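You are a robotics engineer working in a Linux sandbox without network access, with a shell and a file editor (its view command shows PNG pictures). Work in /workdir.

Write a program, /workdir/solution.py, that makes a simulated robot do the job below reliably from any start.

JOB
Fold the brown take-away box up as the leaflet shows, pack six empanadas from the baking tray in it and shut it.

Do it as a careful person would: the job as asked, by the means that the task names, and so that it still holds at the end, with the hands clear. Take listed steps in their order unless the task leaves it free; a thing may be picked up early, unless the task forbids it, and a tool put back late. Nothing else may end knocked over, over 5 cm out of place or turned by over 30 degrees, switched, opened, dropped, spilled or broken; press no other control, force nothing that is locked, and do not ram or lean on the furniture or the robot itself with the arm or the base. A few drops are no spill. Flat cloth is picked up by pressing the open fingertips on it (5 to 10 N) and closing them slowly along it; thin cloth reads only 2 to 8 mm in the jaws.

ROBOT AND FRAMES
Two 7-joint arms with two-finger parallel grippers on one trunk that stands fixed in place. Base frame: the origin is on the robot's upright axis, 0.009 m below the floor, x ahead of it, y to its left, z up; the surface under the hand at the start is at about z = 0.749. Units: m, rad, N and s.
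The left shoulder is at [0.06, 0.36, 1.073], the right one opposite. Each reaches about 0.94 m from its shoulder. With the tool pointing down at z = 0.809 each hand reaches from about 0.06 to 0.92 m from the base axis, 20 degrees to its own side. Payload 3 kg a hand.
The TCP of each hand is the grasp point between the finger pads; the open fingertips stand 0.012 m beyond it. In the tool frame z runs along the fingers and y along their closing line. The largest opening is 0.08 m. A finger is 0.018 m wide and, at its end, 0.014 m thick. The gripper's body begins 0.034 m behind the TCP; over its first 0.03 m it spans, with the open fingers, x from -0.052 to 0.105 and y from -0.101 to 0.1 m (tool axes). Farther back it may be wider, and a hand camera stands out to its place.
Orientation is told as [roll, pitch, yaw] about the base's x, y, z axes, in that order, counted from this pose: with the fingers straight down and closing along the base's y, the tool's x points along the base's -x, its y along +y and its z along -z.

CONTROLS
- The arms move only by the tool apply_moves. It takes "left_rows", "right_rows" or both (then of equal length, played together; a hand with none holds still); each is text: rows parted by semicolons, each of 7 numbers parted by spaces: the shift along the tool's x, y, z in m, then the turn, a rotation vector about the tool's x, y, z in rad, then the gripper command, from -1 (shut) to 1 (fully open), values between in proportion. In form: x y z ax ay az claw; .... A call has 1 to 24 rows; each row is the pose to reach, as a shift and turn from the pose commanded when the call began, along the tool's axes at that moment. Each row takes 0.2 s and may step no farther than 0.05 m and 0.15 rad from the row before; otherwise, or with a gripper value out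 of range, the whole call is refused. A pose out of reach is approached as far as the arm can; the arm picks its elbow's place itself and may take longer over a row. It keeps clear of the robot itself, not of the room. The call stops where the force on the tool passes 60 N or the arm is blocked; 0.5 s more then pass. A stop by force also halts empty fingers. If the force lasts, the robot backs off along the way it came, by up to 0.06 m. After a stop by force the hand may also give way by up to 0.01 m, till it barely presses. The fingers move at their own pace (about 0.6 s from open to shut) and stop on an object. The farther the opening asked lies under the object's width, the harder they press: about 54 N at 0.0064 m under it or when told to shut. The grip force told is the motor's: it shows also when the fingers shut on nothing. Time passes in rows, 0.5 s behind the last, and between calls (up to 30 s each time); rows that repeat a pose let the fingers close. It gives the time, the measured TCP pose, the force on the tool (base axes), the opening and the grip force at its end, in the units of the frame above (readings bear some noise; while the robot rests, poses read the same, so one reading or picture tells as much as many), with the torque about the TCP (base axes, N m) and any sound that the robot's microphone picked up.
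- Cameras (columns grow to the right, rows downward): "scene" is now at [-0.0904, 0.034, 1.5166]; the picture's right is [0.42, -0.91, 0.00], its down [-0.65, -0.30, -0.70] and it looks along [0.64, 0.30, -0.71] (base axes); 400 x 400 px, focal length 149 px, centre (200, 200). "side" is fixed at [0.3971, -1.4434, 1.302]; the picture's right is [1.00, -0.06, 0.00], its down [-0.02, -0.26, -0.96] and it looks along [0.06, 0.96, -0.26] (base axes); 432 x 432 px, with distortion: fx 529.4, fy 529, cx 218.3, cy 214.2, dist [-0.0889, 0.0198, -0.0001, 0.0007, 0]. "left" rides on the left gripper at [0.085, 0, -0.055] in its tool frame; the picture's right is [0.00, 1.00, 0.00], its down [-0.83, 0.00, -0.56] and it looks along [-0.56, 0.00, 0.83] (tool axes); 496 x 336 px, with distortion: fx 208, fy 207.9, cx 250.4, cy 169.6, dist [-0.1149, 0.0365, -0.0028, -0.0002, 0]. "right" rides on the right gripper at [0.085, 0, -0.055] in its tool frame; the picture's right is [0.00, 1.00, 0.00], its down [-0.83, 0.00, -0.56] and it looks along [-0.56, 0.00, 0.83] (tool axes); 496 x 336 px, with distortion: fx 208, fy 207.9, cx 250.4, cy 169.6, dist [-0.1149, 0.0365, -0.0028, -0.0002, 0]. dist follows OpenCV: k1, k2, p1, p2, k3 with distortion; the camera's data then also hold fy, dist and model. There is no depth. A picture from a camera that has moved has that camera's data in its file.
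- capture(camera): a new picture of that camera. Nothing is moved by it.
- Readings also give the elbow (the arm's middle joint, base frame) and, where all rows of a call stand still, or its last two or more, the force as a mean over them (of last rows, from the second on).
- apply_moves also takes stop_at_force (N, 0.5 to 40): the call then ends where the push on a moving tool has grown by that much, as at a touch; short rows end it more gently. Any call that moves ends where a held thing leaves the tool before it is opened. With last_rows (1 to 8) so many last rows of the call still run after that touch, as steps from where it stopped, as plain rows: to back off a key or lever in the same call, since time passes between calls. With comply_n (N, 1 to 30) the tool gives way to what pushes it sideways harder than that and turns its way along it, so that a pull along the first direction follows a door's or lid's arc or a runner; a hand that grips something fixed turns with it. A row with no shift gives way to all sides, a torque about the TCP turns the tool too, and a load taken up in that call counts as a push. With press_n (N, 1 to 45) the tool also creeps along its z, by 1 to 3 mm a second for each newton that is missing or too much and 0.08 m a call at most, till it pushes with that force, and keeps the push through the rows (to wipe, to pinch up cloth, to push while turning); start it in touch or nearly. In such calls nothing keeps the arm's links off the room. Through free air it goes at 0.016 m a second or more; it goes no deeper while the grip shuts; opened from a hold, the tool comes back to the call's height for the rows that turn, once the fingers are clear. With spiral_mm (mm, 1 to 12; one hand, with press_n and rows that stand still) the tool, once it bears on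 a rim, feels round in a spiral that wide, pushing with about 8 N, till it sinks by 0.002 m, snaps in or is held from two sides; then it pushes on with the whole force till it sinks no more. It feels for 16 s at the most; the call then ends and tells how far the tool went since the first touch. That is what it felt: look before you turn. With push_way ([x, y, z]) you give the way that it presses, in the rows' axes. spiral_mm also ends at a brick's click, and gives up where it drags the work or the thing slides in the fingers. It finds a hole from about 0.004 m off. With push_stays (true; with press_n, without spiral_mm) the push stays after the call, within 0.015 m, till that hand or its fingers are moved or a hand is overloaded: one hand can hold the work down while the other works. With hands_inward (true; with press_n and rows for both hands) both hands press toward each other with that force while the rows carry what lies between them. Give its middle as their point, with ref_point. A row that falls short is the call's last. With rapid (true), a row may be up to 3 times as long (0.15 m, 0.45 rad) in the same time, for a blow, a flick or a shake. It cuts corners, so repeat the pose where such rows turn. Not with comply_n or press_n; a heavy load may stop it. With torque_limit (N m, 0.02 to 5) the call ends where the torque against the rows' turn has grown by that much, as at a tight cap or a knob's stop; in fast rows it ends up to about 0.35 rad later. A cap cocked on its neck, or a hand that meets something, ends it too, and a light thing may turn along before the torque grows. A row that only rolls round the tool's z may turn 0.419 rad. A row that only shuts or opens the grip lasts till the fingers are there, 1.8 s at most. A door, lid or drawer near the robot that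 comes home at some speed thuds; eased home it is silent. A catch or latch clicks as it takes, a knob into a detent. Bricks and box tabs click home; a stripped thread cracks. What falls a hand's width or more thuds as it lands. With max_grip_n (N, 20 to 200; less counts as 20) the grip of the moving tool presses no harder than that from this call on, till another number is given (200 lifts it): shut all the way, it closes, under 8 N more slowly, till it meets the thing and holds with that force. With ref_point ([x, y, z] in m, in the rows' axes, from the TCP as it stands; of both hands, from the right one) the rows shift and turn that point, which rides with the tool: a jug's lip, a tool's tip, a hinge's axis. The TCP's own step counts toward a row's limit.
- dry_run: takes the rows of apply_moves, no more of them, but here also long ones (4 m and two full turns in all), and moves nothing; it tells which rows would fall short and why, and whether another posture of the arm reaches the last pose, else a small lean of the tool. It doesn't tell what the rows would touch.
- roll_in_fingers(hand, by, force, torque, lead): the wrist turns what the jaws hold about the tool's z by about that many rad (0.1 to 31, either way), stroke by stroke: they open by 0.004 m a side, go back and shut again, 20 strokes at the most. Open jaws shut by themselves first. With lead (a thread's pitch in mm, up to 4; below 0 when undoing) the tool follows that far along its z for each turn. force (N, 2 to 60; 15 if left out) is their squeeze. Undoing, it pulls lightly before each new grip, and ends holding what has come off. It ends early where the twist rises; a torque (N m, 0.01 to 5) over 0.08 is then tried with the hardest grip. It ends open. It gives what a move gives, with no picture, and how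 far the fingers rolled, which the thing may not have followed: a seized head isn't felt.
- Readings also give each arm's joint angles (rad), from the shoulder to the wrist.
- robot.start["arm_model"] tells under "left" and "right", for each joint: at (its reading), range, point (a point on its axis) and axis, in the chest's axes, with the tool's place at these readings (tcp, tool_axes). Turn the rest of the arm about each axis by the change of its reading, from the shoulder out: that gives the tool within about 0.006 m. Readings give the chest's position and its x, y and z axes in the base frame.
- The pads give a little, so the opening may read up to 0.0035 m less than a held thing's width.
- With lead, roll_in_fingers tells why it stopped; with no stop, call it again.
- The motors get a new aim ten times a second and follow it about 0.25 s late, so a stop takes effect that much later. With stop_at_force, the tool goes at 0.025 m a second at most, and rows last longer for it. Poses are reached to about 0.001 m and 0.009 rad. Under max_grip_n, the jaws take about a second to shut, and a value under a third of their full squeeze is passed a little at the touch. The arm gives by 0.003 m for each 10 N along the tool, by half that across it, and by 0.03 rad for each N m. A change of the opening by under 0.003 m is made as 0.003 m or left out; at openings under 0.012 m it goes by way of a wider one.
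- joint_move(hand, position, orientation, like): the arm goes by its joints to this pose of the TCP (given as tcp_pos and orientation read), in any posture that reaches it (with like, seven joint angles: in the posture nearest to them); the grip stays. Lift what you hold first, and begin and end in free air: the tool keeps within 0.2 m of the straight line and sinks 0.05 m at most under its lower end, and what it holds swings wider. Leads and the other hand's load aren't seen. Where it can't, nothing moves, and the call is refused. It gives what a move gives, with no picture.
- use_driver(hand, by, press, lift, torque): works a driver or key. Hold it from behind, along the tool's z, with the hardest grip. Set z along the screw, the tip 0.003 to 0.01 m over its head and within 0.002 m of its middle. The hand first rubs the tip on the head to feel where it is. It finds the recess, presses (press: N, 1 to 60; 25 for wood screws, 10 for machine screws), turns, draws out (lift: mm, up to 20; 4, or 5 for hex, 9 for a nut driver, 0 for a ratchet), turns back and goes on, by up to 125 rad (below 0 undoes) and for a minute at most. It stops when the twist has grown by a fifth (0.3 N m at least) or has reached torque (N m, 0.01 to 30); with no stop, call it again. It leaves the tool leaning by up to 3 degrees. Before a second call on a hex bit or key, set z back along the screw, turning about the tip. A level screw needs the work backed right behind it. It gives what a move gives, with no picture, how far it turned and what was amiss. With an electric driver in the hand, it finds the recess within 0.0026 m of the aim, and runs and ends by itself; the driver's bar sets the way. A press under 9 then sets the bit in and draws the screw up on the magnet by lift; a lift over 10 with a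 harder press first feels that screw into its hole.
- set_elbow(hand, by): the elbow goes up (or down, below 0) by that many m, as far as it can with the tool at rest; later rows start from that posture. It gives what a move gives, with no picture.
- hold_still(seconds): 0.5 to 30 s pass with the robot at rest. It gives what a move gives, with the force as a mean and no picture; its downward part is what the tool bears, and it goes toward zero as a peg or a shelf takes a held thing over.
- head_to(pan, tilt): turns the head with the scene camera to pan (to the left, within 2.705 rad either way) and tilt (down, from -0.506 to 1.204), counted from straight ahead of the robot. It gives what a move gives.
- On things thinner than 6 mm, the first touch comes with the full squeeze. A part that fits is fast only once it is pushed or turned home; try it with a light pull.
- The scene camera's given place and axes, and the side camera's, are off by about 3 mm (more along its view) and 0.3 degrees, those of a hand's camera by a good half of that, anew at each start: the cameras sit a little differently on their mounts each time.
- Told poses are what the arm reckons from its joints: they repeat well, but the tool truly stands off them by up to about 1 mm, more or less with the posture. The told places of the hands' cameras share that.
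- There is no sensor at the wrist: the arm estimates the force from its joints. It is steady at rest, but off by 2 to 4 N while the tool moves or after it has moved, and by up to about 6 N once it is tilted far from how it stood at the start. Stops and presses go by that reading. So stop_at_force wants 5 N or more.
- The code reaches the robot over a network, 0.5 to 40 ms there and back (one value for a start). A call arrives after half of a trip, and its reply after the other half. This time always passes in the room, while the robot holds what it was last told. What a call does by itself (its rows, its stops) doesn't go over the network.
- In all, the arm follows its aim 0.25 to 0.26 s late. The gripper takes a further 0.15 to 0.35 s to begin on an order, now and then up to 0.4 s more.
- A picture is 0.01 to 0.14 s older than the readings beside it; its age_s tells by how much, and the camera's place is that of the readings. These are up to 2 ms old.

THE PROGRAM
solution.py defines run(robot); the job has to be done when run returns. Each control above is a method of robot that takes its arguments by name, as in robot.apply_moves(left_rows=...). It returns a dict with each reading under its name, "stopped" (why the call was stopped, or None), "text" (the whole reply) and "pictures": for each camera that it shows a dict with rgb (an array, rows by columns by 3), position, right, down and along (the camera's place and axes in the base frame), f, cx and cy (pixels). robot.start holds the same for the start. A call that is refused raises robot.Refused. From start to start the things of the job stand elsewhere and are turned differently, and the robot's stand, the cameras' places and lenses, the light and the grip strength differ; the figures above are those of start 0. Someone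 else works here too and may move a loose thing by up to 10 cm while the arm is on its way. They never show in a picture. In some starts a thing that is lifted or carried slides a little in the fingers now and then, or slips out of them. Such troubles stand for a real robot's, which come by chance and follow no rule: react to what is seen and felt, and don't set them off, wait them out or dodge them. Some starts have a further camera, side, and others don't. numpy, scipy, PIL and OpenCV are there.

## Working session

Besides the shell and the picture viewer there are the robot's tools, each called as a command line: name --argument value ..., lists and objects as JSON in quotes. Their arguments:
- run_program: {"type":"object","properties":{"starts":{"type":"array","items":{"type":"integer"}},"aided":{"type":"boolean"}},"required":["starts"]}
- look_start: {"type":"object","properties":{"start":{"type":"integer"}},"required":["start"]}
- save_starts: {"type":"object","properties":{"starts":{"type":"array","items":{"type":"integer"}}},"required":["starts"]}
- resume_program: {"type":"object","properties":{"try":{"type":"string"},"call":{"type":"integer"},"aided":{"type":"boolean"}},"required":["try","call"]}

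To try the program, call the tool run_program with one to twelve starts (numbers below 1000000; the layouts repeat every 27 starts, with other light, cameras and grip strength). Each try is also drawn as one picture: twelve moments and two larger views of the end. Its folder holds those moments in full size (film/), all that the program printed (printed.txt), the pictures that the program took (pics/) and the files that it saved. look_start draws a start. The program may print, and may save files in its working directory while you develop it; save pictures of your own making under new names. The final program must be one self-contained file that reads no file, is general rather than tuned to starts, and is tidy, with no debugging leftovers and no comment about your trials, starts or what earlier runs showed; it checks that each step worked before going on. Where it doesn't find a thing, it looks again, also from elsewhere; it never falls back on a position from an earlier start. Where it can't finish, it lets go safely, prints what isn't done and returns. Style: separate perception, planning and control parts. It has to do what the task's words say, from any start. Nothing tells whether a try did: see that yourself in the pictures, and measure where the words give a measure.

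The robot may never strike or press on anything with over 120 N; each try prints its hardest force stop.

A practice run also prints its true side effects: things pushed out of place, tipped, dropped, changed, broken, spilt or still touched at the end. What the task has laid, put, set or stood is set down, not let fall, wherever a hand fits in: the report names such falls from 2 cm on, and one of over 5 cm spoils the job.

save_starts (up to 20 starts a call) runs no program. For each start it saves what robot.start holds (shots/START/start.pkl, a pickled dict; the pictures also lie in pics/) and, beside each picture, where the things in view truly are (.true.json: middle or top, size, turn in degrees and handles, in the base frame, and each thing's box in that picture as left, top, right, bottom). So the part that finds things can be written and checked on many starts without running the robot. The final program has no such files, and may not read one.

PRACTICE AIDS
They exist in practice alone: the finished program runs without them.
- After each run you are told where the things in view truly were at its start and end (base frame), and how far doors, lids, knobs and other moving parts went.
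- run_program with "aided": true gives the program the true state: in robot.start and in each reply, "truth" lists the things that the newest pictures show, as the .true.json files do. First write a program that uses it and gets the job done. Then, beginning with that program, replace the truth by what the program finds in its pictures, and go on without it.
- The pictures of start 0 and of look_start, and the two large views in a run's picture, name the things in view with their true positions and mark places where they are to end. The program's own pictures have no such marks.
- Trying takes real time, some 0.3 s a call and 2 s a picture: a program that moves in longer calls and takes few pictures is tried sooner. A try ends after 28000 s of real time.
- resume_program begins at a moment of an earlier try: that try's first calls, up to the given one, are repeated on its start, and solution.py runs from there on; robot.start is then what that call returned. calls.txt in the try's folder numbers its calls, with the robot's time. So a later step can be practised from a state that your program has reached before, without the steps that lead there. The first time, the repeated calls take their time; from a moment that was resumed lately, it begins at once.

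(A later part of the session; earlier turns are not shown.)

```bash
cd /workdir && cat src/s6_pack.py src/s7_lid.py src/s8_job.py; cat src/dev.py src/x.py; cat tools/build.py tools/ed.py tools/l.sh tools/f.sh
```

```text
# ======================================================================
# Control: packing
# ======================================================================

GRIP_HEIGHT = 0.0025    # of the fingertips over an empanada's underside
LOWEST_IN_BOX = 0.0105  # of the fingertips, with the hand's body just over the walls
OVER_TRAY, OVER_WALL = 0.039, 0.067     # of the fingertips that carry an empanada


class Packer:
    """Lays the empanadas in the box, one by one, without denting them."""

    def __init__(self, bench):
        self.bench, self.arms, self.planner = bench, bench.arms, bench.planner
        self.hand = bench.planner.hand_at[1]
        self.length, self.width = 0.092, 0.046

    def seen_inside(self):
        """Looks into the box; it gives the empanadas there, in the box's frame."""
        bench = self.bench
        bench.hover(self.hand, (-0.005, 0), DOWN, height=0.19)
        bench.look([self.hand])
        seen = [Pastry(bench.box.from_base(pastry.middle), pastry.yaw - bench.box['yaw'], self.length, self.width)
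                for pastry in find_pastries(bench.eyes.view(self.hand), bench.box)]
        return [pastry for pastry in seen if np.abs(pastry.middle).max() < SIDE_X]

    def seen_outside(self):
        box, room = self.bench.box, self.planner.room
        return [pastry for pastry in find_pastries(self.bench.eyes.view(self.hand), box)
                if np.abs(box.from_base(pastry.middle)).max() > SIDE_X + 0.01
                and min(room.on_table(pastry.middle), room.from_tall(pastry.middle[None])[0]) > 0]

    def find_next(self):
        """Looks over the tray, then all round it, for the empanada that is easiest to take."""
        planner, hand, room = self.planner, self.hand, self.planner.room
        shoulder = planner.shoulders[hand]
        for aside, back, height in ((0, 0.08, 0.24), (0, 0.1, 0.36), (-15, 0.0, 0.3), (-35, 0.1, 0.36)):
            axes = about_z(heading(room.tray - shoulder) + aside * (1 if hand == 'left' else -1))
            spot = shoulder + axes[:, 0] * np.clip(planner.stretch(hand, room.tray) - back, 0.38, 0.66)
            spot = vec(*room.off_wall(spot, 0.17)[:2], self.bench.box['z'] + height)
            self.bench.travel(hand, Pose(spot, axes @ DOWN, OPEN))
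            seen = self.seen_outside()
            if seen:
                return min(seen, key=lambda pastry: planner.stretch(hand, pastry.middle)
                           + 20 * np.linalg.norm(way_in(pastry, seen)))
        return None

    def grasp_axes(self, pastry, facing):
        """Tool axes astride an empanada, leaning as little as the arm's reach asks for."""
        yaw = facing + wrap(2 * (pastry.yaw - facing)) / 2
        for lean in range(0, 27, 2):
            axes = about_z(yaw) @ turn((0, 1, 0), -lean) @ DOWN
            if self.planner.stretch(self.hand, pastry.middle - (WRIST + TIP) * axes[:, 2]) < REACH:
                break
        return axes

    def pick(self, pastry):
        """Looks closely at an empanada and grips it just firmly enough; tells whether it is held."""
        bench, arms, hand = self.bench, self.arms, self.hand

        def at(point, height, width=None):
            return fingertips_at((*point[:2], bench.box['z'] + height), axes, width)

        facing = heading(pastry.middle - self.planner.shoulders[hand] + 0.1 * self.planner.room.to_wall)
        for _ in range(4):
            aimed, axes = pastry.middle, self.grasp_axes(pastry, facing)
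            facing = heading(-axes[:, 0])
            bench.travel(hand, at(aimed, 0.075, OPEN), max_grip_n=200)
            seen = self.seen_outside()
            pastry = min(seen, key=lambda option: np.linalg.norm(option.middle - aimed), default=None)
            if pastry is None or np.linalg.norm(pastry.middle - aimed) < 0.01:
                break
        if pastry is None or not (0.07 < pastry.length < 0.115 and 0.033 < pastry.width < 0.06):
            return False
        self.width = (pastry.width + pastry.length / 2) / 2
        self.length = 2 * self.width
        axes, entry = self.grasp_axes(pastry, facing), pastry.middle + way_in(pastry, seen)
        arms.move(hand, [at(entry, 0.075, self.width + PLAY)] * 3 + [at(entry, 0.032)])
        arms.move(hand, [at(entry, -0.004)], 0.002, stop_at_force=6)
        floor = (arms.pose(hand).pos + axes[:, 2] * TIP)[2] - bench.box['z']
        if floor > 0.008 + HALF_FINGER * abs(axes[2, 0]):
            return False
        arms.move(hand, [at(entry, floor + GRIP_HEIGHT), at(pastry.middle, floor + GRIP_HEIGHT)], 0.004)
        return self.close_gently()

    def jog(self, change):
        self.arms.move(self.hand, [Pose(width=self.arms.pose(self.hand).width + change)] * 4)

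    def close_gently(self):
        """Feels for the empanada a millimetre at a time.

        The jaws' least step is 3 mm, and they squeeze hard once the opening asked lies under
        the thing's width. So each touch is made by asking for 2.1 mm, which they round up.
        """
        self.jog(-0.005)
        for _ in range(8):
            self.jog(-0.0021)
            if self.arms.grip(self.hand) > 1.7:
                return True
            self.jog(0.005)
            self.jog(-0.003)
        return False

    def place(self, slot):
        """Carries the empanada low, lifts it over the wall and sets it down; tells whether it got there."""
        bench, arms, hand = self.bench, self.arms, self.hand
        here = bench.in_box(arms.aim[hand]).pos
        gate = vec(slot[0], FRONT_Y + 0.07, 0)
        low = OVER_TRAY if here[1] > gate[1] else OVER_WALL

        def at(point, height):
            return fingertips_at((*point[:2], height), DOWN)

        bench.go(hand, Pose(vec(*here[:2], low + TIP)), step=0.01)
        bench.go(hand, at(gate, low), at(gate, OVER_WALL), at(slot, OVER_WALL), step=0.02, swing=0.1)
        if arms.grip(hand) < 0.7:
            return False
        box, agreement = track_box(bench.box, [bench.eyes.view(hand)], {})
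        if agreement > AGREED - 0.15 and np.linalg.norm(box.to_base(slot) - bench.box.to_base(slot)) > 0.007:
            bench.box = box
        bench.go(hand, at(slot, OVER_WALL), at(slot, 0.03), step=0.01)
        bench.go(hand, at(slot, LOWEST_IN_BOX), step=0.002, stop_at_force=6)
        self.jog(0.005)
        bench.go(hand, at(slot, 0.08), step=0.015)
        return True

    def spread(self, slot, packed):
        """Pushes the empanadas next to a slot aside with the backs of the fingers."""
        bench, hand = self.bench, self.hand

        def at(y, z, width):
            return fingertips_at((slot[0], y, z), DOWN, width)

        gap = max(slot[1] + np.arange(-0.02, 0.021, 0.002), key=lambda y: finger_room(packed, vec(slot[0], y, 0), 0, 0))
        bench.go(hand, at(gap, 0.06, 0), *[Pose()] * 4, at(gap, 0.03, 0))
        if bench.go(hand, at(gap, LOWEST_IN_BOX, 0), step=0.002, stop_at_force=6):
            path = np.linspace((gap, 0), (slot[1], self.width + 0.009), 9)[2:]
            bench.go(hand, *[at(y, LOWEST_IN_BOX, width) for y, width in path for _ in range(2)], *[Pose()] * 4)
            bench.go(hand, *[Pose(width=self.width - 0.01)] * 4)
        bench.go(hand, at(slot[1], 0.08, None), step=0.015)

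    def pack(self):
        bench = self.bench
        bench.rest(OTHER[self.hand])
        count = 0
        for _ in range(3 * PORTION):
            packed = self.seen_inside()
            count = max(count, len(packed))
            slot = next_slot(packed, self.length)
            if len(packed) < PORTION and min(finger_room(packed, slot, 0, width) for width in (0, self.width)) < 0.002:
                self.spread(slot, packed)
                self.seen_inside()
            pastry = self.find_next() if min(count, len(packed)) < PORTION else None
            if pastry is None:
                break
            if self.pick(pastry) and self.place(next_slot(packed, self.length)):
                count += 1
            else:
                bench.let_go(self.hand, self.width + PLAY)
        if count < PORTION:
            raise Trouble('only %d empanadas are in the box' % count)


# ======================================================================
# Control: the lid
# ======================================================================

LOOSE_LID = {'back': (0, 92), 'lid': (0, 96)}


def on_lid(back, lid, x, along, inward):
    """A point so far along the lid from its crease and so far off its inner face."""
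    crease = vec(x, -FRONT_Y - WALL * cos(back), CARD / 2 + WALL * sin(back))
    return crease + about_x(-back - lid) @ vec(0, -along, inward)


class Lid:
    """One hand swings the lid over; the other keeps the box in place and tucks the flap in."""

    def __init__(self, bench):
        self.bench, self.arms = bench, bench.arms
        self.hand, self.helper = bench.planner.hand_at[-1], bench.planner.hand_at[1]

    def lift_by_wing(self):
        """Creases the back wall by swinging the lid up, so that its end stays off the table."""
        bench, hand = self.bench, self.hand
        x = min(-WING_X, WING_X, key=lambda side: bench.planner.stretch(hand, bench.box.to_base((side, FLAP_Y, 0))))

        def at(back, width, inward=0.032):
            return Pose(on_lid(back, 0, x, 0.155, inward), about_x(18 - back) @ about_z(90) @ DOWN, width)

        bench.travel(hand, bench.in_base(at(0, 0.04, 0.13)))
        bench.go(hand, at(0, 0.04), step=0.02)
        pinch(bench, hand)
        bench.go(hand, *[at(back, 0) for back in range(5, 66, 5)], step=0.01)
        self.arms.wait(6)
        bench.go(hand, *[at(back, 0) for back in range(55, 14, -10)], step=0.015)
        free = at(15, 0.04)
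        bench.go(hand, free)
        bench.go(hand, Pose(free.pos - free.axes[:, 2] * 0.06), step=0.02)

    def behind_lid(self, swung, gap=0.0):
        """The pose with the fingers against the lid when it has swung so far: first under its end, then on it."""
        back = min(swung, 90)
        depth = np.interp(swung, (10, 40, 120), (0.014, 0.022, 0.03))
        pitch = np.interp(swung, (8, 22, 70, 110, 180), (33, 50, 45, 45, 5))
        axes = about_x(pitch) @ about_z(90) @ DOWN
        if pitch + swung < 90:
            return Pose(on_lid(back, swung - back, 0, LID + CARD / 2 + gap, -CARD / 2)
                        - axes @ vec(-HALF_FINGER, 0, TIP - depth), axes, 0.06)
        depth += np.interp(swung, (135, 163), (0, 0.012))
        return Pose(on_lid(back, swung - back, 0, LID - depth, -CARD / 2 - gap)
                    - axes @ vec(HALF_FINGER * np.sign(pitch + swung - 180), 0, TIP), axes, 0.06)

    @staticmethod
    def before_box(y, z, lean, width):
        """The helper's pose with the edge of its fingertips at y, z and the hand leaning away from the box."""
        axes = about_x(-lean) @ about_z(-90) @ DOWN
        return Pose(vec(0, y, z) - axes @ vec(-HALF_FINGER, 0, TIP), axes, width)

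    def look_from_behind(self):
        self.bench.hover(self.hand, (-0.03, -0.27), DOWN, height=0.27)
        self.bench.look([self.hand], LOOSE_LID)

    def swing_over(self):
        bench, hand, helper = self.bench, self.hand, self.helper
        bench.travel(helper, bench.in_base(self.before_box(FRONT_Y + 0.03, 0.12, 25, OPEN)))
        bench.go(helper, self.before_box(FRONT_Y + 0.02, 0.04, 25, OPEN),
                 self.before_box(FRONT_Y + 0.002, 0.04, 25, OPEN), step=0.015)
        under = self.behind_lid(8, 0.015)
        bench.hover(hand, (0, -0.42), about_z(90) @ DOWN, 0.06, 0.2)
        bench.go(hand, under._replace(pos=under.pos + (0, -0.02, 0.06)), under, step=0.02)
        for a in (40,90,120,150):
            bench.go(hand, *[self.behind_lid(swung) for swung in range(10, 151, 5) if a-{40:40,90:50,120:30,150:30}[a]<swung<=a], step=0.01); peek()
        bench.box = bench.box.changed({'back': 89.0, 'lid': 60.0})

    def tuck_in(self):
        bench, hand, helper = self.bench, self.hand, self.helper
        bench.go(helper, self.before_box(0.16, 0.1, 45, OPEN))
        bench.go(hand, self.behind_lid(156), self.behind_lid(163), step=0.005); peek()
        bench.go(helper, self.before_box(0.12, 0.084, 45, 0.05))
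        bench.go(helper, self.before_box(0.092, 0.084, 45, 0.05), step=0.003); peek()
        for a in (167,171):
            bench.go(hand, self.behind_lid(a), step=0.003); peek()
        bench.go(helper, self.before_box(0.16, 0.11, 45, OPEN), step=0.02)
        for a in (175,179,181):
            bench.go(hand, self.behind_lid(a), step=0.003); peek()
        self.arms.wait(10)
        bench.go(hand, self.behind_lid(181, 0.05), step=0.005); peek()
        self.arms.wait(20); peek()

    def shut(self):
        self.bench.rest(self.helper)
        self.look_from_behind()
        self.lift_by_wing(); peek()
        self.bench.box = self.bench.box.changed({'back': 12.0})
        self.look_from_behind()
        self.swing_over()
        self.tuck_in()


# ======================================================================
# The job
# ======================================================================

Step = namedtuple('Step', 'key words action')
ATTEMPTS = 3


def job_steps(bench):
    """The leaflet's steps in their order, with the packing before the lid is shut."""
    def crease(name, words, length, enough, farthest):
        return Step(name, words, lambda: Crease(bench, name, length).fold(enough, farthest))

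    place = vec(bench.box['x'], bench.box['y'], bench.box['yaw'])[None]
    sides = sorted((-1, 1), key=lambda sx: bench.planner.shortfall(('side', sx), place, 0.004)[0])
    return [
        *(crease(('side', sx), 'fold a side up', WALL, 72, 138) for sx in sides),
        Step(('ears', 1), 'fold the front ears in', lambda: fold_ears(bench, 1)),
        Step(('ears', -1), 'fold the back ears in', lambda: fold_ears(bench, -1)),
        crease('top', 'crease the inner wall', INNER_WALL, 55, 120),
        Step('front', 'lock the front wall', lambda: close_front_wall(bench)),
        *(crease(('wing', sx), 'fold a wing of the lid up', WING, 48, 102) for sx in sides),
        crease('flap', 'fold the flap of the lid up', FLAP, 74, 140),
        Step('pack', 'pack the empanadas', lambda: Packer(bench).pack()),
        Step('lid', 'shut the lid', lambda: Lid(bench).shut()),
    ]


def free_hands(bench):
    """Lets go of everything and lifts both hands clear, as far as that can be done."""
    for hand in HANDS:
        try:
            bench.let_go(hand)
        except (Trouble, bench.robot.Refused) as trouble:
            print('The %s hand could not be lifted clear: %s' % (hand, trouble))


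def do_step(bench, step):
    """Does a step; after a mishap it lets go, looks at the box again and tries anew."""
    for attempt in range(ATTEMPTS):
        try:
            if attempt:
                free_hands(bench)
                for hand in HANDS:
                    bench.rest(hand)
                bench.look_around()
            make_room(bench)
            step.action()
            return
        except Trouble as trouble:
            if attempt == ATTEMPTS - 1:
                raise
            print('Trying again to %s: %s' % (step.words, trouble))


def run(robot):
    bench = Bench(robot)
    steps = [Step(None, 'find, fold, pack and shut the box', None)]
    try:
        bench.survey()
        steps = job_steps(bench)
        while steps:
            bench.steps_left = [step.key for step in steps]
            do_step(bench, steps[0])
            steps.pop(0)
        print('The box is folded, packed with six empanadas and shut.')
    except (Trouble, robot.Refused) as trouble:
        if bench.box is not None:
            free_hands(bench)
        print('Stopped: %s. Not done: %s.' % (trouble, '; '.join(step.words for step in steps)))

# ---------------------------------------------------------------- development only
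import pickle, time, sys, traceback
np.set_printoptions(precision=4,suppress=True,linewidth=200)
TN={'right side':('side',-1),'left side':('side',1),'back wall':'back','front wall':'front','wall top':'top','inner wall':'inner','lid':'lid','lid flap':'flap','right lid wing':('wing',-1),'left lid wing':('wing',1),
'right back ear':('ear',-1,-1),'left back ear':('ear',1,-1),'right front ear':('ear',-1,1),'left front ear':('ear',1,1)}
def SN(n): return n[:3] if isinstance(n,str) else n[0][0].upper()+''.join('-+'[x>0] for x in n[1:])
LOG=open('log.txt','w'); FULL=open('full.txt','w'); NC=[0]; G={'truth':[],'ang':{},'T0':time.time(),'hard':''}
def P(*a):
    for f in (LOG,FULL): print('#%d'%NC[0],*a,file=f,flush=True)
def tstr(all=False):
    b=G.get('bench'); o=[]
    for t in G['truth']:
        if t['name']=='brown take-away box' and b and b.box:
            v='d%s y%.0f%s'%(np.round(b.box.from_base(t['centre'])*1e3-[0,0,1]).astype(int),wrap(t['yaw']+180-b.box['yaw']),' t%d'%t['tilt'] if t['tilt'] else '')
            if all or G.get('v')!=v: o.append(v)
            G['v']=v
        n=TN.get(t['name'][20:])
        if n:
            if abs(G['ang'].get(n,0)-t['now'])>0.6: o.append('%s=%.0f'%(SN(n),t['now'])); G['ang'][n]=t['now']
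    return ' '.join(o)
class Count:
    def __init__(s,r): s.r=r; s.start=r.start; s.Refused=r.Refused
    def __getattr__(s,k):
        def f(**kw):
            NC[0]+=1; r=getattr(s.r,k)(**kw); G['truth']=r.get('truth',[]); b=G.get('bench')
            if k=='capture': G['pic']=r['pictures'][kw['camera']]
            if k in('apply_moves','hold_still') and b and b.box:
                h=G['h']='left' if 'left_rows' in kw else 'right' if 'right_rows' in kw else G.get('h','left')
                fr=[x for x in traceback.extract_stack() if x.name not in('f','move','go','wait','<lambda>','wrapped','travel','hover')][-1]
                A=b.box.axes.T@Rotation.from_euler('xyz',r[h+'_orientation']).as_matrix()@DOWN
                print('#%d %s:%d %s%s t%.1f F%s w%.1f/%.1f g%.0f'%(NC[0],fr.name[:9],fr.lineno,h[0],np.round(b.box.from_base(r[h+'_tcp_pos'])*1e3).astype(int),np.degrees(np.arcsin(A[2,1])),np.round((r[h+'_wrist_force']-b.arms.idle_force[h])@b.box.axes).astype(int),r[h+'_width']*1e3,(float(kw.get(h+'_rows','-1').split()[-1])+1)*40,r[h+'_grip_force']),tstr(),file=FULL,flush=True)
                L=r['text'].split('\n'); hard=' '.join(l for l in L if 'hardest' in l)
                ex=[l[:150] for l in L if any(w in l for w in('heard','out of reach','leant')) or 'stopped' in l and 'as was asked' not in l]+[hard]*(hard!=G['hard']); G['hard']=hard
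                if ex: P('!',fr.name,fr.lineno,*[e.replace('(the readings are from after the stop)','').replace('the commanded pose is now the measured one','').replace('the force on the tool','F') for e in ex])
            return r
        return f
def after(cls,name,fn):
    old=getattr(cls,name) if cls else globals()[name]
    def wrapped(*a,**k):
        try: r=old(*a,**k)
        except Trouble as e: P('TROUBLE in',name,str(e)[:60]); raise
        fn(r,*a,**k); return r
    setattr(cls,name,wrapped) if cls else globals().__setitem__(name,wrapped)
def _view(v,s,cam):
    b=G['bench']; v.n=NC[0]
    pickle.dump(dict(pic={**G['pic'],'rgb':cv2.imencode('.png',G['pic']['rgb'])[1]},cam=cam,position=v.position,white=np.median(s.whites[cam][:4]) if cam in HANDS else None,poses={h:tuple(s.arms.pose(h)) for h in HANDS},truth=G['truth'],box=b.box and b.box.state),open('view%04d.pkl'%NC[0],'wb')); tstr()
after(Eyes,'view',_view)
def _track(r,box,views,unsure): G['ag']=G.get('ag','')+' %.2f'%r[1]
after(None,'track_box',_track)
def _look(r,s,hands=(),unsure=None,earlier=()):
    t=tstr(True); o=[]
    for n in PANELS:
        a=G['ang'].get(n,0); e=s.box[n]-a
        if n in (unsure or {}) or G['truth'] and abs(e)>10 and abs(e-G.get(('e',n),0))>8: o.append('%s %.0f(%.0f)'%(SN(n),s.box[n],a)); G['e',n]=e
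    P('look%s'%G.pop('ag',''),t,*o)
after(Bench,'look',_look)
after(Bench,'look_around',lambda r,s,*a:P('around',G.pop('ag',''),tstr(True)))
_print=print
def print(*a,**k): _print(*a,**k) if k else P('SAY',*[str(x)[:140] for x in a])
after(Bench,'survey',lambda r,s:P('survey',s.box.origin,'yaw%.0f scale %.4f'%(s.box['yaw'],s.box['scale']),tstr(True),{h:len(m) for h,m in s.eyes.mounts.items()}))
after(None,'slide_box',lambda r,b,goal:P('slid to',goal.origin[:2],'%.0f'%goal['yaw'],'miss',np.round((b.box.origin-goal.origin)[:2]*1e3),'%.1f'%(b.box['yaw']-goal['yaw'])))
def mark(b,tag):
    P('==',tag,'t%.0f real%.0f'%(b.arms.readings['time'],time.time()-G['T0']))
    pickle.dump(dict(box=b.box.state,room={**b.planner.room.__dict__,'grid':(b.planner.room.grid.points.mean((0,1)),)},hand_at=b.planner.hand_at,whites=b.eyes.whites,mounts=b.eyes.mounts,aim={h:tuple(p) for h,p in b.arms.aim.items()},idle=b.arms.idle_force,resting=b.resting,shoulders=b.planner.shoulders,tag=tag),open('state%04d.pkl'%NC[0],'wb'))
def begin(robot):
    b=G['bench']=Bench(Count(robot))
    if STATE:
        import zlib,base64
        NC[0],s=pickle.loads(zlib.decompress(base64.b85decode(STATE))); b.box=Box(s['box']); b.planner=Planner.__new__(Planner); b.planner.hand_at=s['hand_at']; b.planner.shoulders=s['shoulders']
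        r=b.planner.room=Room.__new__(Room); r.__dict__.update(s['room']); r.grid=Grid(r.grid[0],0.9,0.005)
        for k in ('tray_distance','tall_distance'): setattr(r,k,signed_distance(getattr(r,k),0.005))
        b.eyes.whites,b.eyes.mounts,b.arms.aim,b.arms.idle_force,b.resting=s['whites'],s['mounts'],{h:Pose(*p) for h,p in s['aim'].items()},s['idle'],s['resting']; G['tag']=s['tag']
    else: b.survey()
    return b
def emp():
    b=G['bench']; return ' '.join('(%d,%d,%d y%d%s)'%(*np.round(b.box.from_base(t['centre'])*1e3),wrap(t['yaw']-b.box['yaw']),' t%d'%t['tilt'] if t['tilt']>2 else '') for t in G['truth'] if t['name']=='empanada' and b.box.from_base(t['centre'])[1]<0.2)
def held():
    b=G['bench']; p=b.arms.pose('left'); E=[t for t in G['truth'] if t['name']=='empanada']
    if not E: return 'none'
    t=min(E,key=lambda t:np.linalg.norm(t['centre']-p.pos)); return '%s t%d'%(np.round((t['centre']-p.pos)@p.axes*1e3).astype(int),t['tilt'])
after(Packer,'seen_inside',lambda r,s:P('in',' '.join('(%d,%d y%d)'%(*np.round(p.middle[:2]*1e3),wrap(2*p.yaw)/2) for p in r),'T:',emp()))
after(Packer,'pick',lambda r,s,p:P('pick',r,'r%.2f W%.1f w%.1f g%.1f z%.1f'%(s.planner.stretch(s.hand,p.middle),s.width*1e3,s.arms.pose(s.hand).width*1e3,s.arms.grip(s.hand),(s.arms.pose(s.hand).pos[2]-TIP-s.bench.box['z'])*1e3)))
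after(Packer,'place',lambda r,s,p:r or P('place FAILED'))
def peek():
    b=G['bench']; o=[]
    for c in ('scene','left'):
        b.robot.capture(camera=c); o.append(tstr())
    P('peek',*o,'FR',np.round(b.arms.force('right')@b.box.axes),'FL',np.round(b.arms.force('left')@b.box.axes))
def run(robot):
    b=begin(robot); steps=job_steps(b)
    if STATE: steps=steps[[s.key for s in steps].index(G['tag']):]
    try:
        while steps:
            b.steps_left=[s.key for s in steps]; mark(b,steps[0].key)
            if steps[0].key==UNTIL: break
            do_step(b,steps.pop(0))
    except Trouble as e: P('END',e); free_hands(b)
    P('== end t%.0f real%.0f'%(b.arms.readings['time'],time.time()-G['T0']))
UNTIL='pack'
"""build.py [experiment.py [run call]] -> solution.py"""
import sys,glob,pickle,zlib,base64
s=''.join(open(f).read() for f in sorted(glob.glob('/workdir/src/s[0-9]_*.py')))
if len(sys.argv)>1:
    st=None
    if len(sys.argv)>2:
        d=pickle.load(open('/workdir/runs/%s/state%04d.pkl'%(sys.argv[2],int(sys.argv[3])),'rb'))
        for k in ('tray_distance','tall_distance'): d['room'][k]=d['room'][k]<0
        st=base64.b85encode(zlib.compress(pickle.dumps((int(sys.argv[3]),d))))
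    s+=open('/workdir/src/dev.py').read()+'STATE=%r\n'%st+open(sys.argv[1]).read()
compile(s,'solution.py','exec'); open('/workdir/solution.py','w').write(s)
def sub(f,a,b):
    import glob
    f=glob.glob('/workdir/src/'+f+'*')[0]; s=open(f).read(); assert s.count(a)==1,(f,a,s.count(a)); open(f,'w').write(s.replace(a,b))
def between(f,a,b,new):
    """replaces from the start of a up to (not including) b"""
    import glob
    f=glob.glob('/workdir/src/'+f+'*')[0]; s=open(f).read(); assert s.count(a)==1,(f,a,s.count(a)); i=s.index(a); j=s.index(b,i+1) if b else len(s); open(f,'w').write(s[:i]+new+s[j:])
#!/bin/bash
# l.sh n : compact logs of the last n runs
for d in $(ls -d /workdir/runs/*|tail -$1); do echo "--- $(basename $d)"; python - $d <<'PY'
import sys,re
o=''
for l in open(sys.argv[1]+'/log.txt'):
    l=l.rstrip(); m=re.match(r'#\d+ look ([\d. ]+?) *(?:d\[ *(-?\d+) +(-?\d+) +(-?\d+)\] y(-?\d+))?(?: ([A-Za-z].*))?$',l)
    if m and min(map(float,m[1].split()))>0.8 and all(abs(int(m[i] or 0))<=3 for i in (2,3,4,5)): o+=' '+m[6]+';' if m[6] else ''
    elif ' == ' in l: o+=' |'+re.sub(r"[ ()']|== | t\d+ real\d+" if 'end' not in l else '== ','',l.replace('== ','').split(' t')[0] if 'end' not in l else l)
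    else: o+='\n'+l[:220]
print(o.strip())
PY
tail -4 $d/printed.txt|cut -c1-200; done
#!/bin/bash
# f.sh run_start from to
awk -F'[# ]' -v a=$2 -v b=$3 '$2>=a&&$2<=b' /workdir/runs/$1/full.txt | grep -v ' ! ' | sed -E 's/ +/ /g; s/\[ /[/g' | cut -c1-${4:-130}
```

```bash
cd /workdir && sed -i "s/not in('f','move','go','wait'/not in('f','move','move_together','go_together','go','wait'/" src/dev.py && tools/f.sh 066_start10 443 530 | sed 's/move_toge:[0-9]* //'
```

```text
#443 l[0 186 149] t-0.4 F[-1 -1 -1] w80.0/80.0 g0 d[-1 -1 0] y0 inn=78 top=1 E-+=88 E++=88 S-=80 S+=77
#447 r[-1 -186 146] t-0.2 F[-1 -3 0] w80.0/80.0 g0 E--=89 E+-=90
#448 look 0.90 d[-1 -1 0] y1 top 77(1) inn 0(78)
#449 r[0 -185 23] t-0.1 F[1 2 0] w80.0/80.0 g0 W+=1
#450 r[0 -185 15] t-0.1 F[-7 -3 26] w80.0/80.0 g0 
#451 l[-1 164 150] t0.1 F[2 1 2] w80.0/80.0 g0 
#455 look 0.92 d[0 0 0] y0
#456 l[0 164 35] t0.1 F[-2 0 -2] w69.9/70.0 g0 
#457 l[0 164 35] t-0.2 F[-3 -1 -1] w2.3/0.0 g21 inn=87 top=2
#458 l[0 101 92] t13.6 F[-3 5 4] w2.3/0.0 g21 inn=20 top=-2 fro=86 E-+=89 E++=89
#459 raise_fro:1182 l[0 100 92] t13.6 F[-5 5 6] w2.3/0.0 g21 
#460 l[0 138 79] t7.9 F[0 1 1] w2.3/0.0 g21 inn=48 top=-0 fro=51 E-+=88 E++=88
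#461 l[0 138 79] t7.7 F[0 -1 -1] w40.4/40.0 g0 fro=47
#462 l[0 132 128] t7.7 F[-2 1 -2] w40.4/40.0 g0 
#463 l[1 199 67] t-35.0 F[-3 0 -1] w40.4/42.0 g0 
#464 l[1 97 67] t-35.1 F[-3 2 0] w40.4/42.0 g0 top=3 inn=73 fro=90 E++=95 E-+=90
#465 l[1 95 67] t-13.0 F[-9 3 31] w32.8/32.0 g2 top=7 inn=84 fro=92 E++=99 E-+=100
#466 l[0 95 62] t-12.3 F[-5 3 15] w32.5/32.0 g0 top=5 inn=99 fro=91 E++=91 E-+=91
#467 l[1 93 56] t-4.5 F[-5 4 20] w32.2/32.0 g0 top=14 inn=105
#468 l[2 93 54] t-3.1 F[-1 0 2] w28.2/28.0 g4 d[1 0 0] y-1 inn=113 fro=90 E++=90 E-+=90
#469 l[2 93 54] t-3.0 F[0 1 1] w27.9/28.0 g2 top=13 inn=114
#470 l[2 93 46] t-0.6 F[0 -3 12] w27.8/28.0 g0 inn=117 top=21 E++=90 E-+=90
#471 l[1 95 39] t-0.4 F[-1 -1 11] w24.3/24.0 g3 d[1 1 0] y-1 inn=119 top=30 E++=90 E-+=90
#472 l[1 95 37] t-0.5 F[-2 -1 1] w24.1/24.0 g2 inn=120 top=31
#473 l[1 96 32] t0.0 F[0 0 6] w24.1/24.0 g2 inn=125 top=29
#474 l[0 96 27] t0.0 F[-2 1 6] w24.2/24.0 g2 inn=126 fro=90 top=31
#475 l[0 103 26] t0.2 F[-5 2 4] w7.3/0.0 g67 d[1 0 1] y0 inn=124 top=55
#476 l[0 103 25] t0.2 F[-2 0 -1] w11.8/11.3 g4 d[1 3 1] y0 inn=124 top=50
#477 l[0 103 25] t0.3 F[-2 1 4] w7.5/6.8 g26 d[1 1 1] y0 top=56
#478 l[0 103 25] t0.2 F[-5 4 24] w7.5/6.8 g26 d[1 1 0] y0 inn=122 top=57
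#479 l[0 103 25] t0.2 F[-7 6 35] w7.5/6.8 g26 inn=121 top=58
#480 l[0 103 23] t0.2 F[-7 6 40] w7.5/6.8 g27 d[1 0 0] y0 inn=121 top=59
#481 l[0 103 23] t0.3 F[-7 5 50] w7.5/6.8 g27 inn=118 top=61
#482 l[0 103 23] t0.4 F[-5 5 48] w7.5/6.8 g27 inn=117 top=63
#483 l[-1 103 23] t0.3 F[-3 1 2] w7.5/6.8 g27 d[0 1 1] y0
#484 l[-1 103 25] t0.4 F[-1 -1 0] w7.5/0.0 g27 d[0 1 2] y0 bac=-1 lid=1
#485 l[-1 103 25] t0.2 F[-1 0 0] w12.0/11.5 g2 d[0 3 2] y0 inn=116 top=58
#486 l[-1 103 24] t0.1 F[-1 0 1] w7.5/6.0 g39 d[0 1 0] y0 inn=121 top=59 bac=-0 lid=0
#487 l[-1 103 24] t0.2 F[-5 4 25] w7.5/6.0 g38 
#488 l[-1 103 24] t0.2 F[-7 5 34] w7.5/6.0 g38 
#489 l[-1 103 24] t0.2 F[-8 6 44] w7.5/6.0 g38 
#490 l[-1 103 24] t0.2 F[-9 7 49] w7.5/6.0 g39 inn=120 top=60
#491 l[-1 103 23] t0.2 F[-9 7 49] w7.5/6.0 g39 
#492 l[0 103 23] t0.2 F[-2 0 3] w7.5/6.0 g38 
#493 l[0 103 25] t0.4 F[-1 -1 0] w7.5/0.0 g38 d[0 1 2] y0 lid=1
#494 l[0 103 25] t0.3 F[-1 0 -1] w11.7/11.5 g2 d[0 3 1] y0 inn=118 top=56
#495 l[0 103 24] t0.2 F[-1 -1 0] w11.8/7.4 g1 d[0 2 0] y0 inn=119 top=55 lid=0
#496 l[0 103 24] t0.2 F[-1 0 0] w7.5/7.4 g13 d[0 0 1] y0 inn=122 top=57
#497 l[0 103 24] t0.2 F[-5 4 24] w7.5/7.4 g14 inn=121 top=58
#498 l[0 103 23] t0.3 F[-6 5 33] w7.7/7.4 g14 inn=118 top=61
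#499 l[0 103 23] t0.6 F[-9 7 45] w7.8/7.4 g14 inn=112 top=68 E--=89
#500 l[1 103 22] t0.7 F[-9 7 48] w7.9/7.4 g16 d[1 0 1] y0 inn=107 top=73
#501 l[1 102 22] t0.3 F[-6 7 44] w7.8/7.4 g44 inn=100 top=80
#502 l[0 103 22] t0.1 F[-1 0 0] w7.8/7.4 g44 d[0 1 1] y0 fro=90
#503 l[0 103 26] t0.3 F[-1 0 -3] w7.8/0.0 g45 d[0 1 3] y0 t1 lid=1
#504 l[0 103 26] t0.1 F[-1 1 -2] w11.8/11.8 g0 d[0 1 1] y0 inn=104 top=74 lid=0
#505 l[0 103 24] t0.2 F[-2 0 0] w7.7/5.2 g53 d[0 0 1] y0 inn=106 top=74
#506 l[0 103 23] t0.3 F[-6 4 24] w7.7/5.2 g53 d[0 0 0] y0
#507 l[0 103 23] t0.4 F[-8 5 34] w7.7/5.2 g54 
#508 l[0 102 23] t0.4 F[-9 7 46] w7.7/5.2 g53 
#509 l[0 102 23] t0.4 F[-9 7 46] w7.7/5.2 g53 
#510 l[0 102 23] t0.4 F[-10 8 49] w7.7/5.2 g53 
#511 l[0 103 23] t0.1 F[-4 1 3] w7.7/5.2 g53 
#511 SAY Trying again to lock the front wall: the tabs of the front wall did not click home
#512 l[1 103 150] t0.2 F[-2 0 -2] w79.7/80.0 g0 d[0 1 0] y0 inn=69 top=42 fro=52 E++=86
#513 r[1 -185 163] t-0.1 F[-1 2 -1] w80.0/80.0 g0 E-+=87
#514 l[8 410 270] t0.1 F[0 -1 0] w79.7/80.0 g0 S+=84 S-=84
#518 r[-43 -678 269] t0.2 F[1 -1 1] w80.0/80.0 g0 
#522 l[-113 -61 311] t0.0 F[1 0 0] w79.7/80.0 g0 
#523 r[-97 -243 303] t1.7 F[0 3 -1] w80.0/80.0 g0 
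#523 TROUBLE in look_around stopped in row 12 (left hand): the force on the tool passed 
#523 SAY Trying again to lock the front wall: stopped in row 12 (left hand): the force on the tool passed its limit at 74 N (the r
#524 l[-108 -33 309] t-4.2 F[-1 1 1] w79.7/80.0 g0 
#525 r[-97 -252 307] t0.6 F[1 1 -1] w80.0/80.0 g0 
#526 l[6 411 269] t-0.5 F[1 -1 0] w79.7/80.0 g0 
#530 r[-45 -681 271] t0.1 F[-1 -1 0] w80.0/80.0 g0 
```

```bash
cd /workdir && cat tools/t.py; ls runs/066_start10 | head -30; ls runs | tail -20; df -h /workdir | tail -1
```

```text
import pickle, json, glob, os, time, sys
for _f in ('s1_geometry','s2_perception','s3_planning'):
    if os.path.exists(f'/workdir/src/{_f}.py'): exec(compile(open(f'/workdir/src/{_f}.py').read(),_f,'exec'))
np.set_printoptions(precision=4,suppress=True,linewidth=200)
def ori2R(o): return Rotation.from_euler('xyz',o).as_matrix()@DOWN
def poseof(d,h): return Pose(np.array(d[h+'_tcp_pos']),ori2R(d[h+'_orientation']),d[h+'_width'])
TN={'right side':('side',-1),'left side':('side',1),'back wall':'back','front wall':'front','wall top':'top','inner wall':'inner','lid':'lid','lid flap':'flap','right lid wing':('wing',-1),'left lid wing':('wing',1),
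'right back ear':('ear',-1,-1),'left back ear':('ear',1,-1),'right front ear':('ear',-1,1),'left front ear':('ear',1,1)}
PIV={'right side':(-0.106,0),'left side':(0.106,0),'back wall':(0,-0.1057),'front wall':(0,0.1056),'lid':(0,-0.158),'lid flap':(0,-0.361),'right lid wing':(-0.1025,-0.2597),'left lid wing':(0.1025,-0.2597)}
def alltruth(k): return list({(t['name'],tuple(t.get('centre',[0]))):t for f in glob.glob(f'/workdir/shots/{k}/pics/*.true.json') for t in json.load(open(f))['things']}.values())
def truebox(T):
    A=[];B=[];st={};zs=[];y0=None
    for t in T:
        if t['name'][20:] in TN: st[TN[t['name'][20:]]]=t['now']
    for t in T:
        n=t['name'][20:]
        if t['name']=='brown take-away box': A.append((0,0));B.append(t['centre'][:2]); y0=t['yaw']+180; zs+=[t['centre'][2]-CARD/2,t['foot_top_z'][0]]
        if n in PIV and ('lid' not in n or abs(st.get('back',0))<3): A.append(PIV[n]);B.append(t['pivot'][:2])
    if y0 is None: return None
    A=np.array(A);B=np.array(B); a=A-A.mean(0);c=B-B.mean(0); w=0.01
    y=np.degrees(np.arctan2((a[:,0]*c[:,1]-a[:,1]*c[:,0]).sum()+w*sin(y0),(a*c).sum()+w*cos(y0)))
    o=B.mean(0)-about_z(y)[:2,:2]@A.mean(0)
    return Box({'x':o[0],'y':o[1],'z':np.mean(zs),'yaw':y,**st})
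def overlay(v,box,s=1):
    im=cv2.resize(v.rgb[:,:,::-1].astype(np.uint8),None,fx=s,fy=s); im[cv2.resize((~v.seen).astype(np.uint8),None,fx=s,fy=s)>0]//=2
    for p,_ in rims(box).values(): cv2.polylines(im,[np.round((v.project(p)*s-.5)*8).astype(np.int32)],True,(0,0,255),1,cv2.LINE_AA,3)
    return im
def montage(ims,cols,out='/workdir/v/c.png'):
    H=max(i.shape[0] for i in ims);W=max(i.shape[1] for i in ims)
    ims=[np.pad(i,((0,H-i.shape[0]),(0,W-i.shape[1]),(0,0))) for i in ims]
    while len(ims)%cols: ims.append(ims[0]*0)
    cv2.imwrite(out,np.vstack([np.hstack(ims[r:r+cols]) for r in range(0,len(ims),cols)]))
def startviews(k,cal=True):
    d=pickle.load(open(f'/workdir/shots/{k}/start.pkl','rb')); P={h:poseof(d,h) for h in HANDS}; V={}
    for h in HANDS:
        v=V[h]=View(d['pictures'][h]); v.err=mount_error(v,P[h])
        if v.err is not None and cal: v.position+=P[h].axes@v.err
        v.classify(np.mean([v.near(v.warmth,finger_shaft(P[h],s),5) for s in (-1,1)]),hand_solids(P[h])+arm_solids(P[OTHER[h]]))
    v=V['scene']=View(d['pictures']['scene']); v.classify(np.median(v.warmth),arm_solids(P['left'])+arm_solids(P['right']))
    return d,V
def loadview(f):
    d=pickle.load(open(f,'rb')); v=View({**d['pic'],'rgb':cv2.imdecode(d['pic']['rgb'],1)}); v.position=d['position']; P={h:Pose(*p) for h,p in d['poses'].items()}; c=d['cam']
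    if c in HANDS: v.classify(d['white'],hand_solids(P[c])+arm_solids(P[OTHER[c]]))
    else: v.classify(np.median(v.warmth),arm_solids(P['left'])+arm_solids(P['right']))
    v.d=d; v.poses=P; v.raw=cv2.imdecode(d['pic']['rgb'],1)[:,:,::-1].copy(); return v
def runviews(r): return sorted(glob.glob(f'/workdir/runs/{r}/view*.pkl'))
calls.txt
film
film.png
full.txt
log.txt
pics
printed.txt
solution.py
state0442.pkl
view0448.pkl
view0455.pkl
054_start10
055_start1
056_start1
057_start6
058_start6
059_start1
059_start10
059_start21
060_start10
061_start10
062_start10
062_start19
062_start21
062_start22
062_start4
062_start7
063_start6
064_start6
065_start10
066_start10
/dev/vda        252G  2.3G   79G   3% /
```

```bash
cd /workdir && for r in $(ls runs | grep -E '^0(4[5-9]|5[0-9]|6[0-3])'); do if grep -q 'latch_inn' runs/$r/full.txt 2>/dev/null; then echo "-- $r"; grep -E 'latch_inn' runs/$r/full.txt | sed -E 's/ +/ /g; s/\[ /[/g; s/latch_inn[a-z_]*:?[0-9]* //; s/d\[[^]]*\] y-?[0-9]+//; s/ t-?[0-9.]+ / /' | cut -c1-90 | head -12; fi; done
```

```text
-- 046_start21
#348 l[1 103 28] F[-3 1 14] w13.6/11.5 g7 inn=96 top=75 E-+=90
#349 l[2 102 22] F[-5 1 24] w14.3/11.5 g10  top=76 E-+=90 E--=88
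#350 l[1 103 22] F[0 -2 5] w14.3/11.5 g9 
#351 l[0 103 22] F[-1 1 4] w9.5/8.1 g4  inn=107 top=71
#352 l[1 103 21] F[-5 1 15] w9.5/8.1 g5 
#353 l[1 103 21] F[-5 3 22] w9.5/8.1 g4 
#354 l[1 102 21] F[-8 4 29] w9.5/8.1 g5 
#355 l[1 102 21] F[-11 5 36] w9.5/8.1 g5 inn=106 top=72
#356 l[2 102 21] F[-12 4 42] w9.5/8.1 g5 
#357 l[0 103 22] F[0 -2 0] w12.6/11.5 g0 
#358 l[1 102 21] F[-6 1 20] w12.6/11.5 g0 
#359 l[1 102 21] F[0 -2 2] w12.6/11.5 g0 
-- 046_start7
#287 l[0 103 24] F[0 2 2] w12.2/11.5 g4  inn=100 top=73
#288 l[1 101 19] F[-3 3 15] w12.6/11.5 g5 
#289 l[0 102 20] F[2 -1 -1] w12.6/11.5 g5 
#290 l[0 103 20] F[1 1 -1] w10.4/8.1 g19  inn=105 top=71
#291 l[1 102 19] F[-1 3 7] w10.4/8.1 g18 
#292 l[1 102 19] F[-2 4 16] w10.4/8.1 g18 
#293 l[1 102 19] F[-3 5 20] w10.4/8.1 g17 inn=105
#294 l[2 101 19] F[-4 6 27] w10.1/8.1 g17 
#295 l[3 101 19] F[-4 6 33] w10.1/8.1 g17 
#296 l[3 100 19] F[-6 8 40] w10.1/8.1 g16 
#297 l[0 103 23] F[1 0 -1] w11.5/11.5 g1 
#298 l[1 101 18] F[-2 0 14] w11.5/11.5 g0  inn=92 top=87
-- 047_start21
#394 l[1 100 31] F[-3 -1 18] w15.7/11.5 g14 top=86
#395 l[1 100 31] F[-9 2 33] w15.7/11.5 g14 inn=81 top=85
#396 l[1 100 31] F[-8 2 33] w15.7/11.5 g14 
#397 l[1 100 31] F[-7 2 30] w15.4/11.5 g14 inn=82 top=84
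#398 l[1 100 31] F[-9 2 32] w15.4/11.5 g14 inn=84 fro=90 top=83 E++=90
#399 l[1 100 31] F[-10 -1 32] w15.7/11.5 g14 inn=85 top=82
#400 l[1 100 31] F[-10 -1 32] w15.7/11.5 g14 
#401 l[1 100 31] F[-9 -3 32] w16.1/11.5 g15 
#402 l[1 100 31] F[-8 -4 30] w16.4/11.5 g15 inn=86
#403 l[1 100 31] F[-8 -4 33] w16.4/11.5 g16 
#404 l[1 100 31] F[-8 -4 32] w16.4/11.5 g14 inn=88 top=80
#405 l[2 101 30] F[-2 0 14] w14.7/11.5 g10 inn=89
-- 048_start21
#393 l[0 100 27] F[0 -5 2] w15.0/0.0 g18  inn=89 top=80 E-+=90 E++=90
#394 l[0 100 27] F[1 -2 1] w19.2/19.0 g2 inn=87 fro=89 top=78
#395 l[0 102 27] F[0 5 2] w10.1/0.0 g24 inn=104 fro=90 top=71 E-+=91 E++=91
#396 l[0 103 28] F[0 0 1] w14.3/14.1 g0 inn=107 fro=90 E-+=90 E++=90
#397 l[0 104 27] F[0 1 2] w7.7/0.0 g24 inn=108 top=72
#398 l[0 103 28] F[0 -1 2] w11.9/11.7 g0 inn=107
#399 l[0 102 21] F[-4 1 16] w11.9/11.5 g0 
#400 l[1 102 20] F[-11 3 35] w11.9/11.5 g0 
#401 l[1 102 20] F[-11 3 35] w11.9/11.5 g0 
#402 l[1 101 20] F[-12 4 38] w11.9/11.5 g0 
#403 l[1 102 20] F[-12 3 35] w11.9/11.5 g0 fro=90 top=71 E-+=91 E++=91
#404 l[1 102 20] F[-12 3 37] w11.9/11.5 g0 
-- 051_start1
#305 l[2 103 47] F[-12 11 55] w7.0/0.0 g40 top=52 inn=126
#306 l[2 101 48] F[3 -2 1] w11.5/11.0 g3 top=47 inn=120 fro=90 bac=-1 lid=1 E++=90 E-+=90
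#307 l[2 103 26] F[2 2 7] w7.7/6.8 g5 inn=122 top=57 bac=-0 lid=0
#308 l[2 103 23] F[0 2 10] w7.7/6.8 g5 
#309 l[2 103 22] F[-7 6 29] w8.2/6.8 g7 inn=115 top=65
#310 l[2 102 21] F[-11 9 42] w8.9/6.8 g12 inn=107 top=72
#311 l[2 103 21] F[-11 7 46] w8.4/6.8 g13 inn=96 top=84 bac=-1
#311 ! 1077 heard: click, click
#312 l[2 103 22] F[4 -1 0] w7.9/6.8 g10  top=84 lid=1
-- 051_start21
#397 l[-1 99 27] F[0 -7 1] w14.7/0.0 g24  inn=90 top=79
#398 l[-1 100 28] F[0 0 -1] w18.5/18.7 g0 inn=99 top=74
#399 l[-1 102 28] F[0 3 -1] w8.4/0.0 g23 inn=108 top=71
#400 l[-1 100 28] F[0 1 -2] w12.6/12.4 g1 
#401 l[-1 102 25] F[0 -2 1] w8.8/6.8 g4 
#402 l[0 101 22] F[-2 -2 14] w9.1/6.8 g7 
#403 l[0 101 22] F[-8 1 37] w9.1/6.8 g7 
#404 l[0 101 22] F[-10 2 42] w9.1/6.8 g7 
#405 l[0 101 22] F[-12 3 50] w9.1/6.8 g6 
#406 l[0 101 22] F[-11 2 47] w9.1/6.8 g7 
#407 l[0 102 23] F[2 -3 -2] w8.8/6.8 g7 
#408 l[0 102 25] F[2 -3 -3] w7.7/0.0 g24  t1 top=72 bac=-1 lid=1
-- 051_start6
#433 l[0 101 25] F[-1 -4 2] w7.3/0.0 g49  fro=90 inn=124 top=55 bac=-1 lid=1
#434 l[0 101 25] F[-2 -5 0] w11.6/11.3 g1 inn=122 top=53
#435 l[0 102 25] F[-1 -3 4] w7.4/6.8 g34 inn=124 top=56
#436 l[0 102 25] F[-7 0 19] w7.4/6.8 g34 
#437 l[0 102 25] F[-13 3 33] w7.4/6.8 g34 inn=122 top=57
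#438 l[1 102 25] F[-15 5 39] w7.5/6.8 g34 top=58
#439 l[1 101 25] F[-19 7 48] w7.5/6.8 g34 inn=122 top=58 bac=-1
#440 l[1 101 25] F[-18 6 48] w7.5/6.8 g34 
#441 l[1 101 25] F[1 -3 5] w7.5/6.8 g35 lid=0
#442 l[0 102 25] F[1 -3 0] w7.5/0.0 g34 
#443 l[0 102 25] F[1 -4 0] w11.7/11.5 g1 inn=120 top=56
#444 l[0 102 24] F[1 -2 3] w7.6/6.0 g11 inn=122 top=57
```

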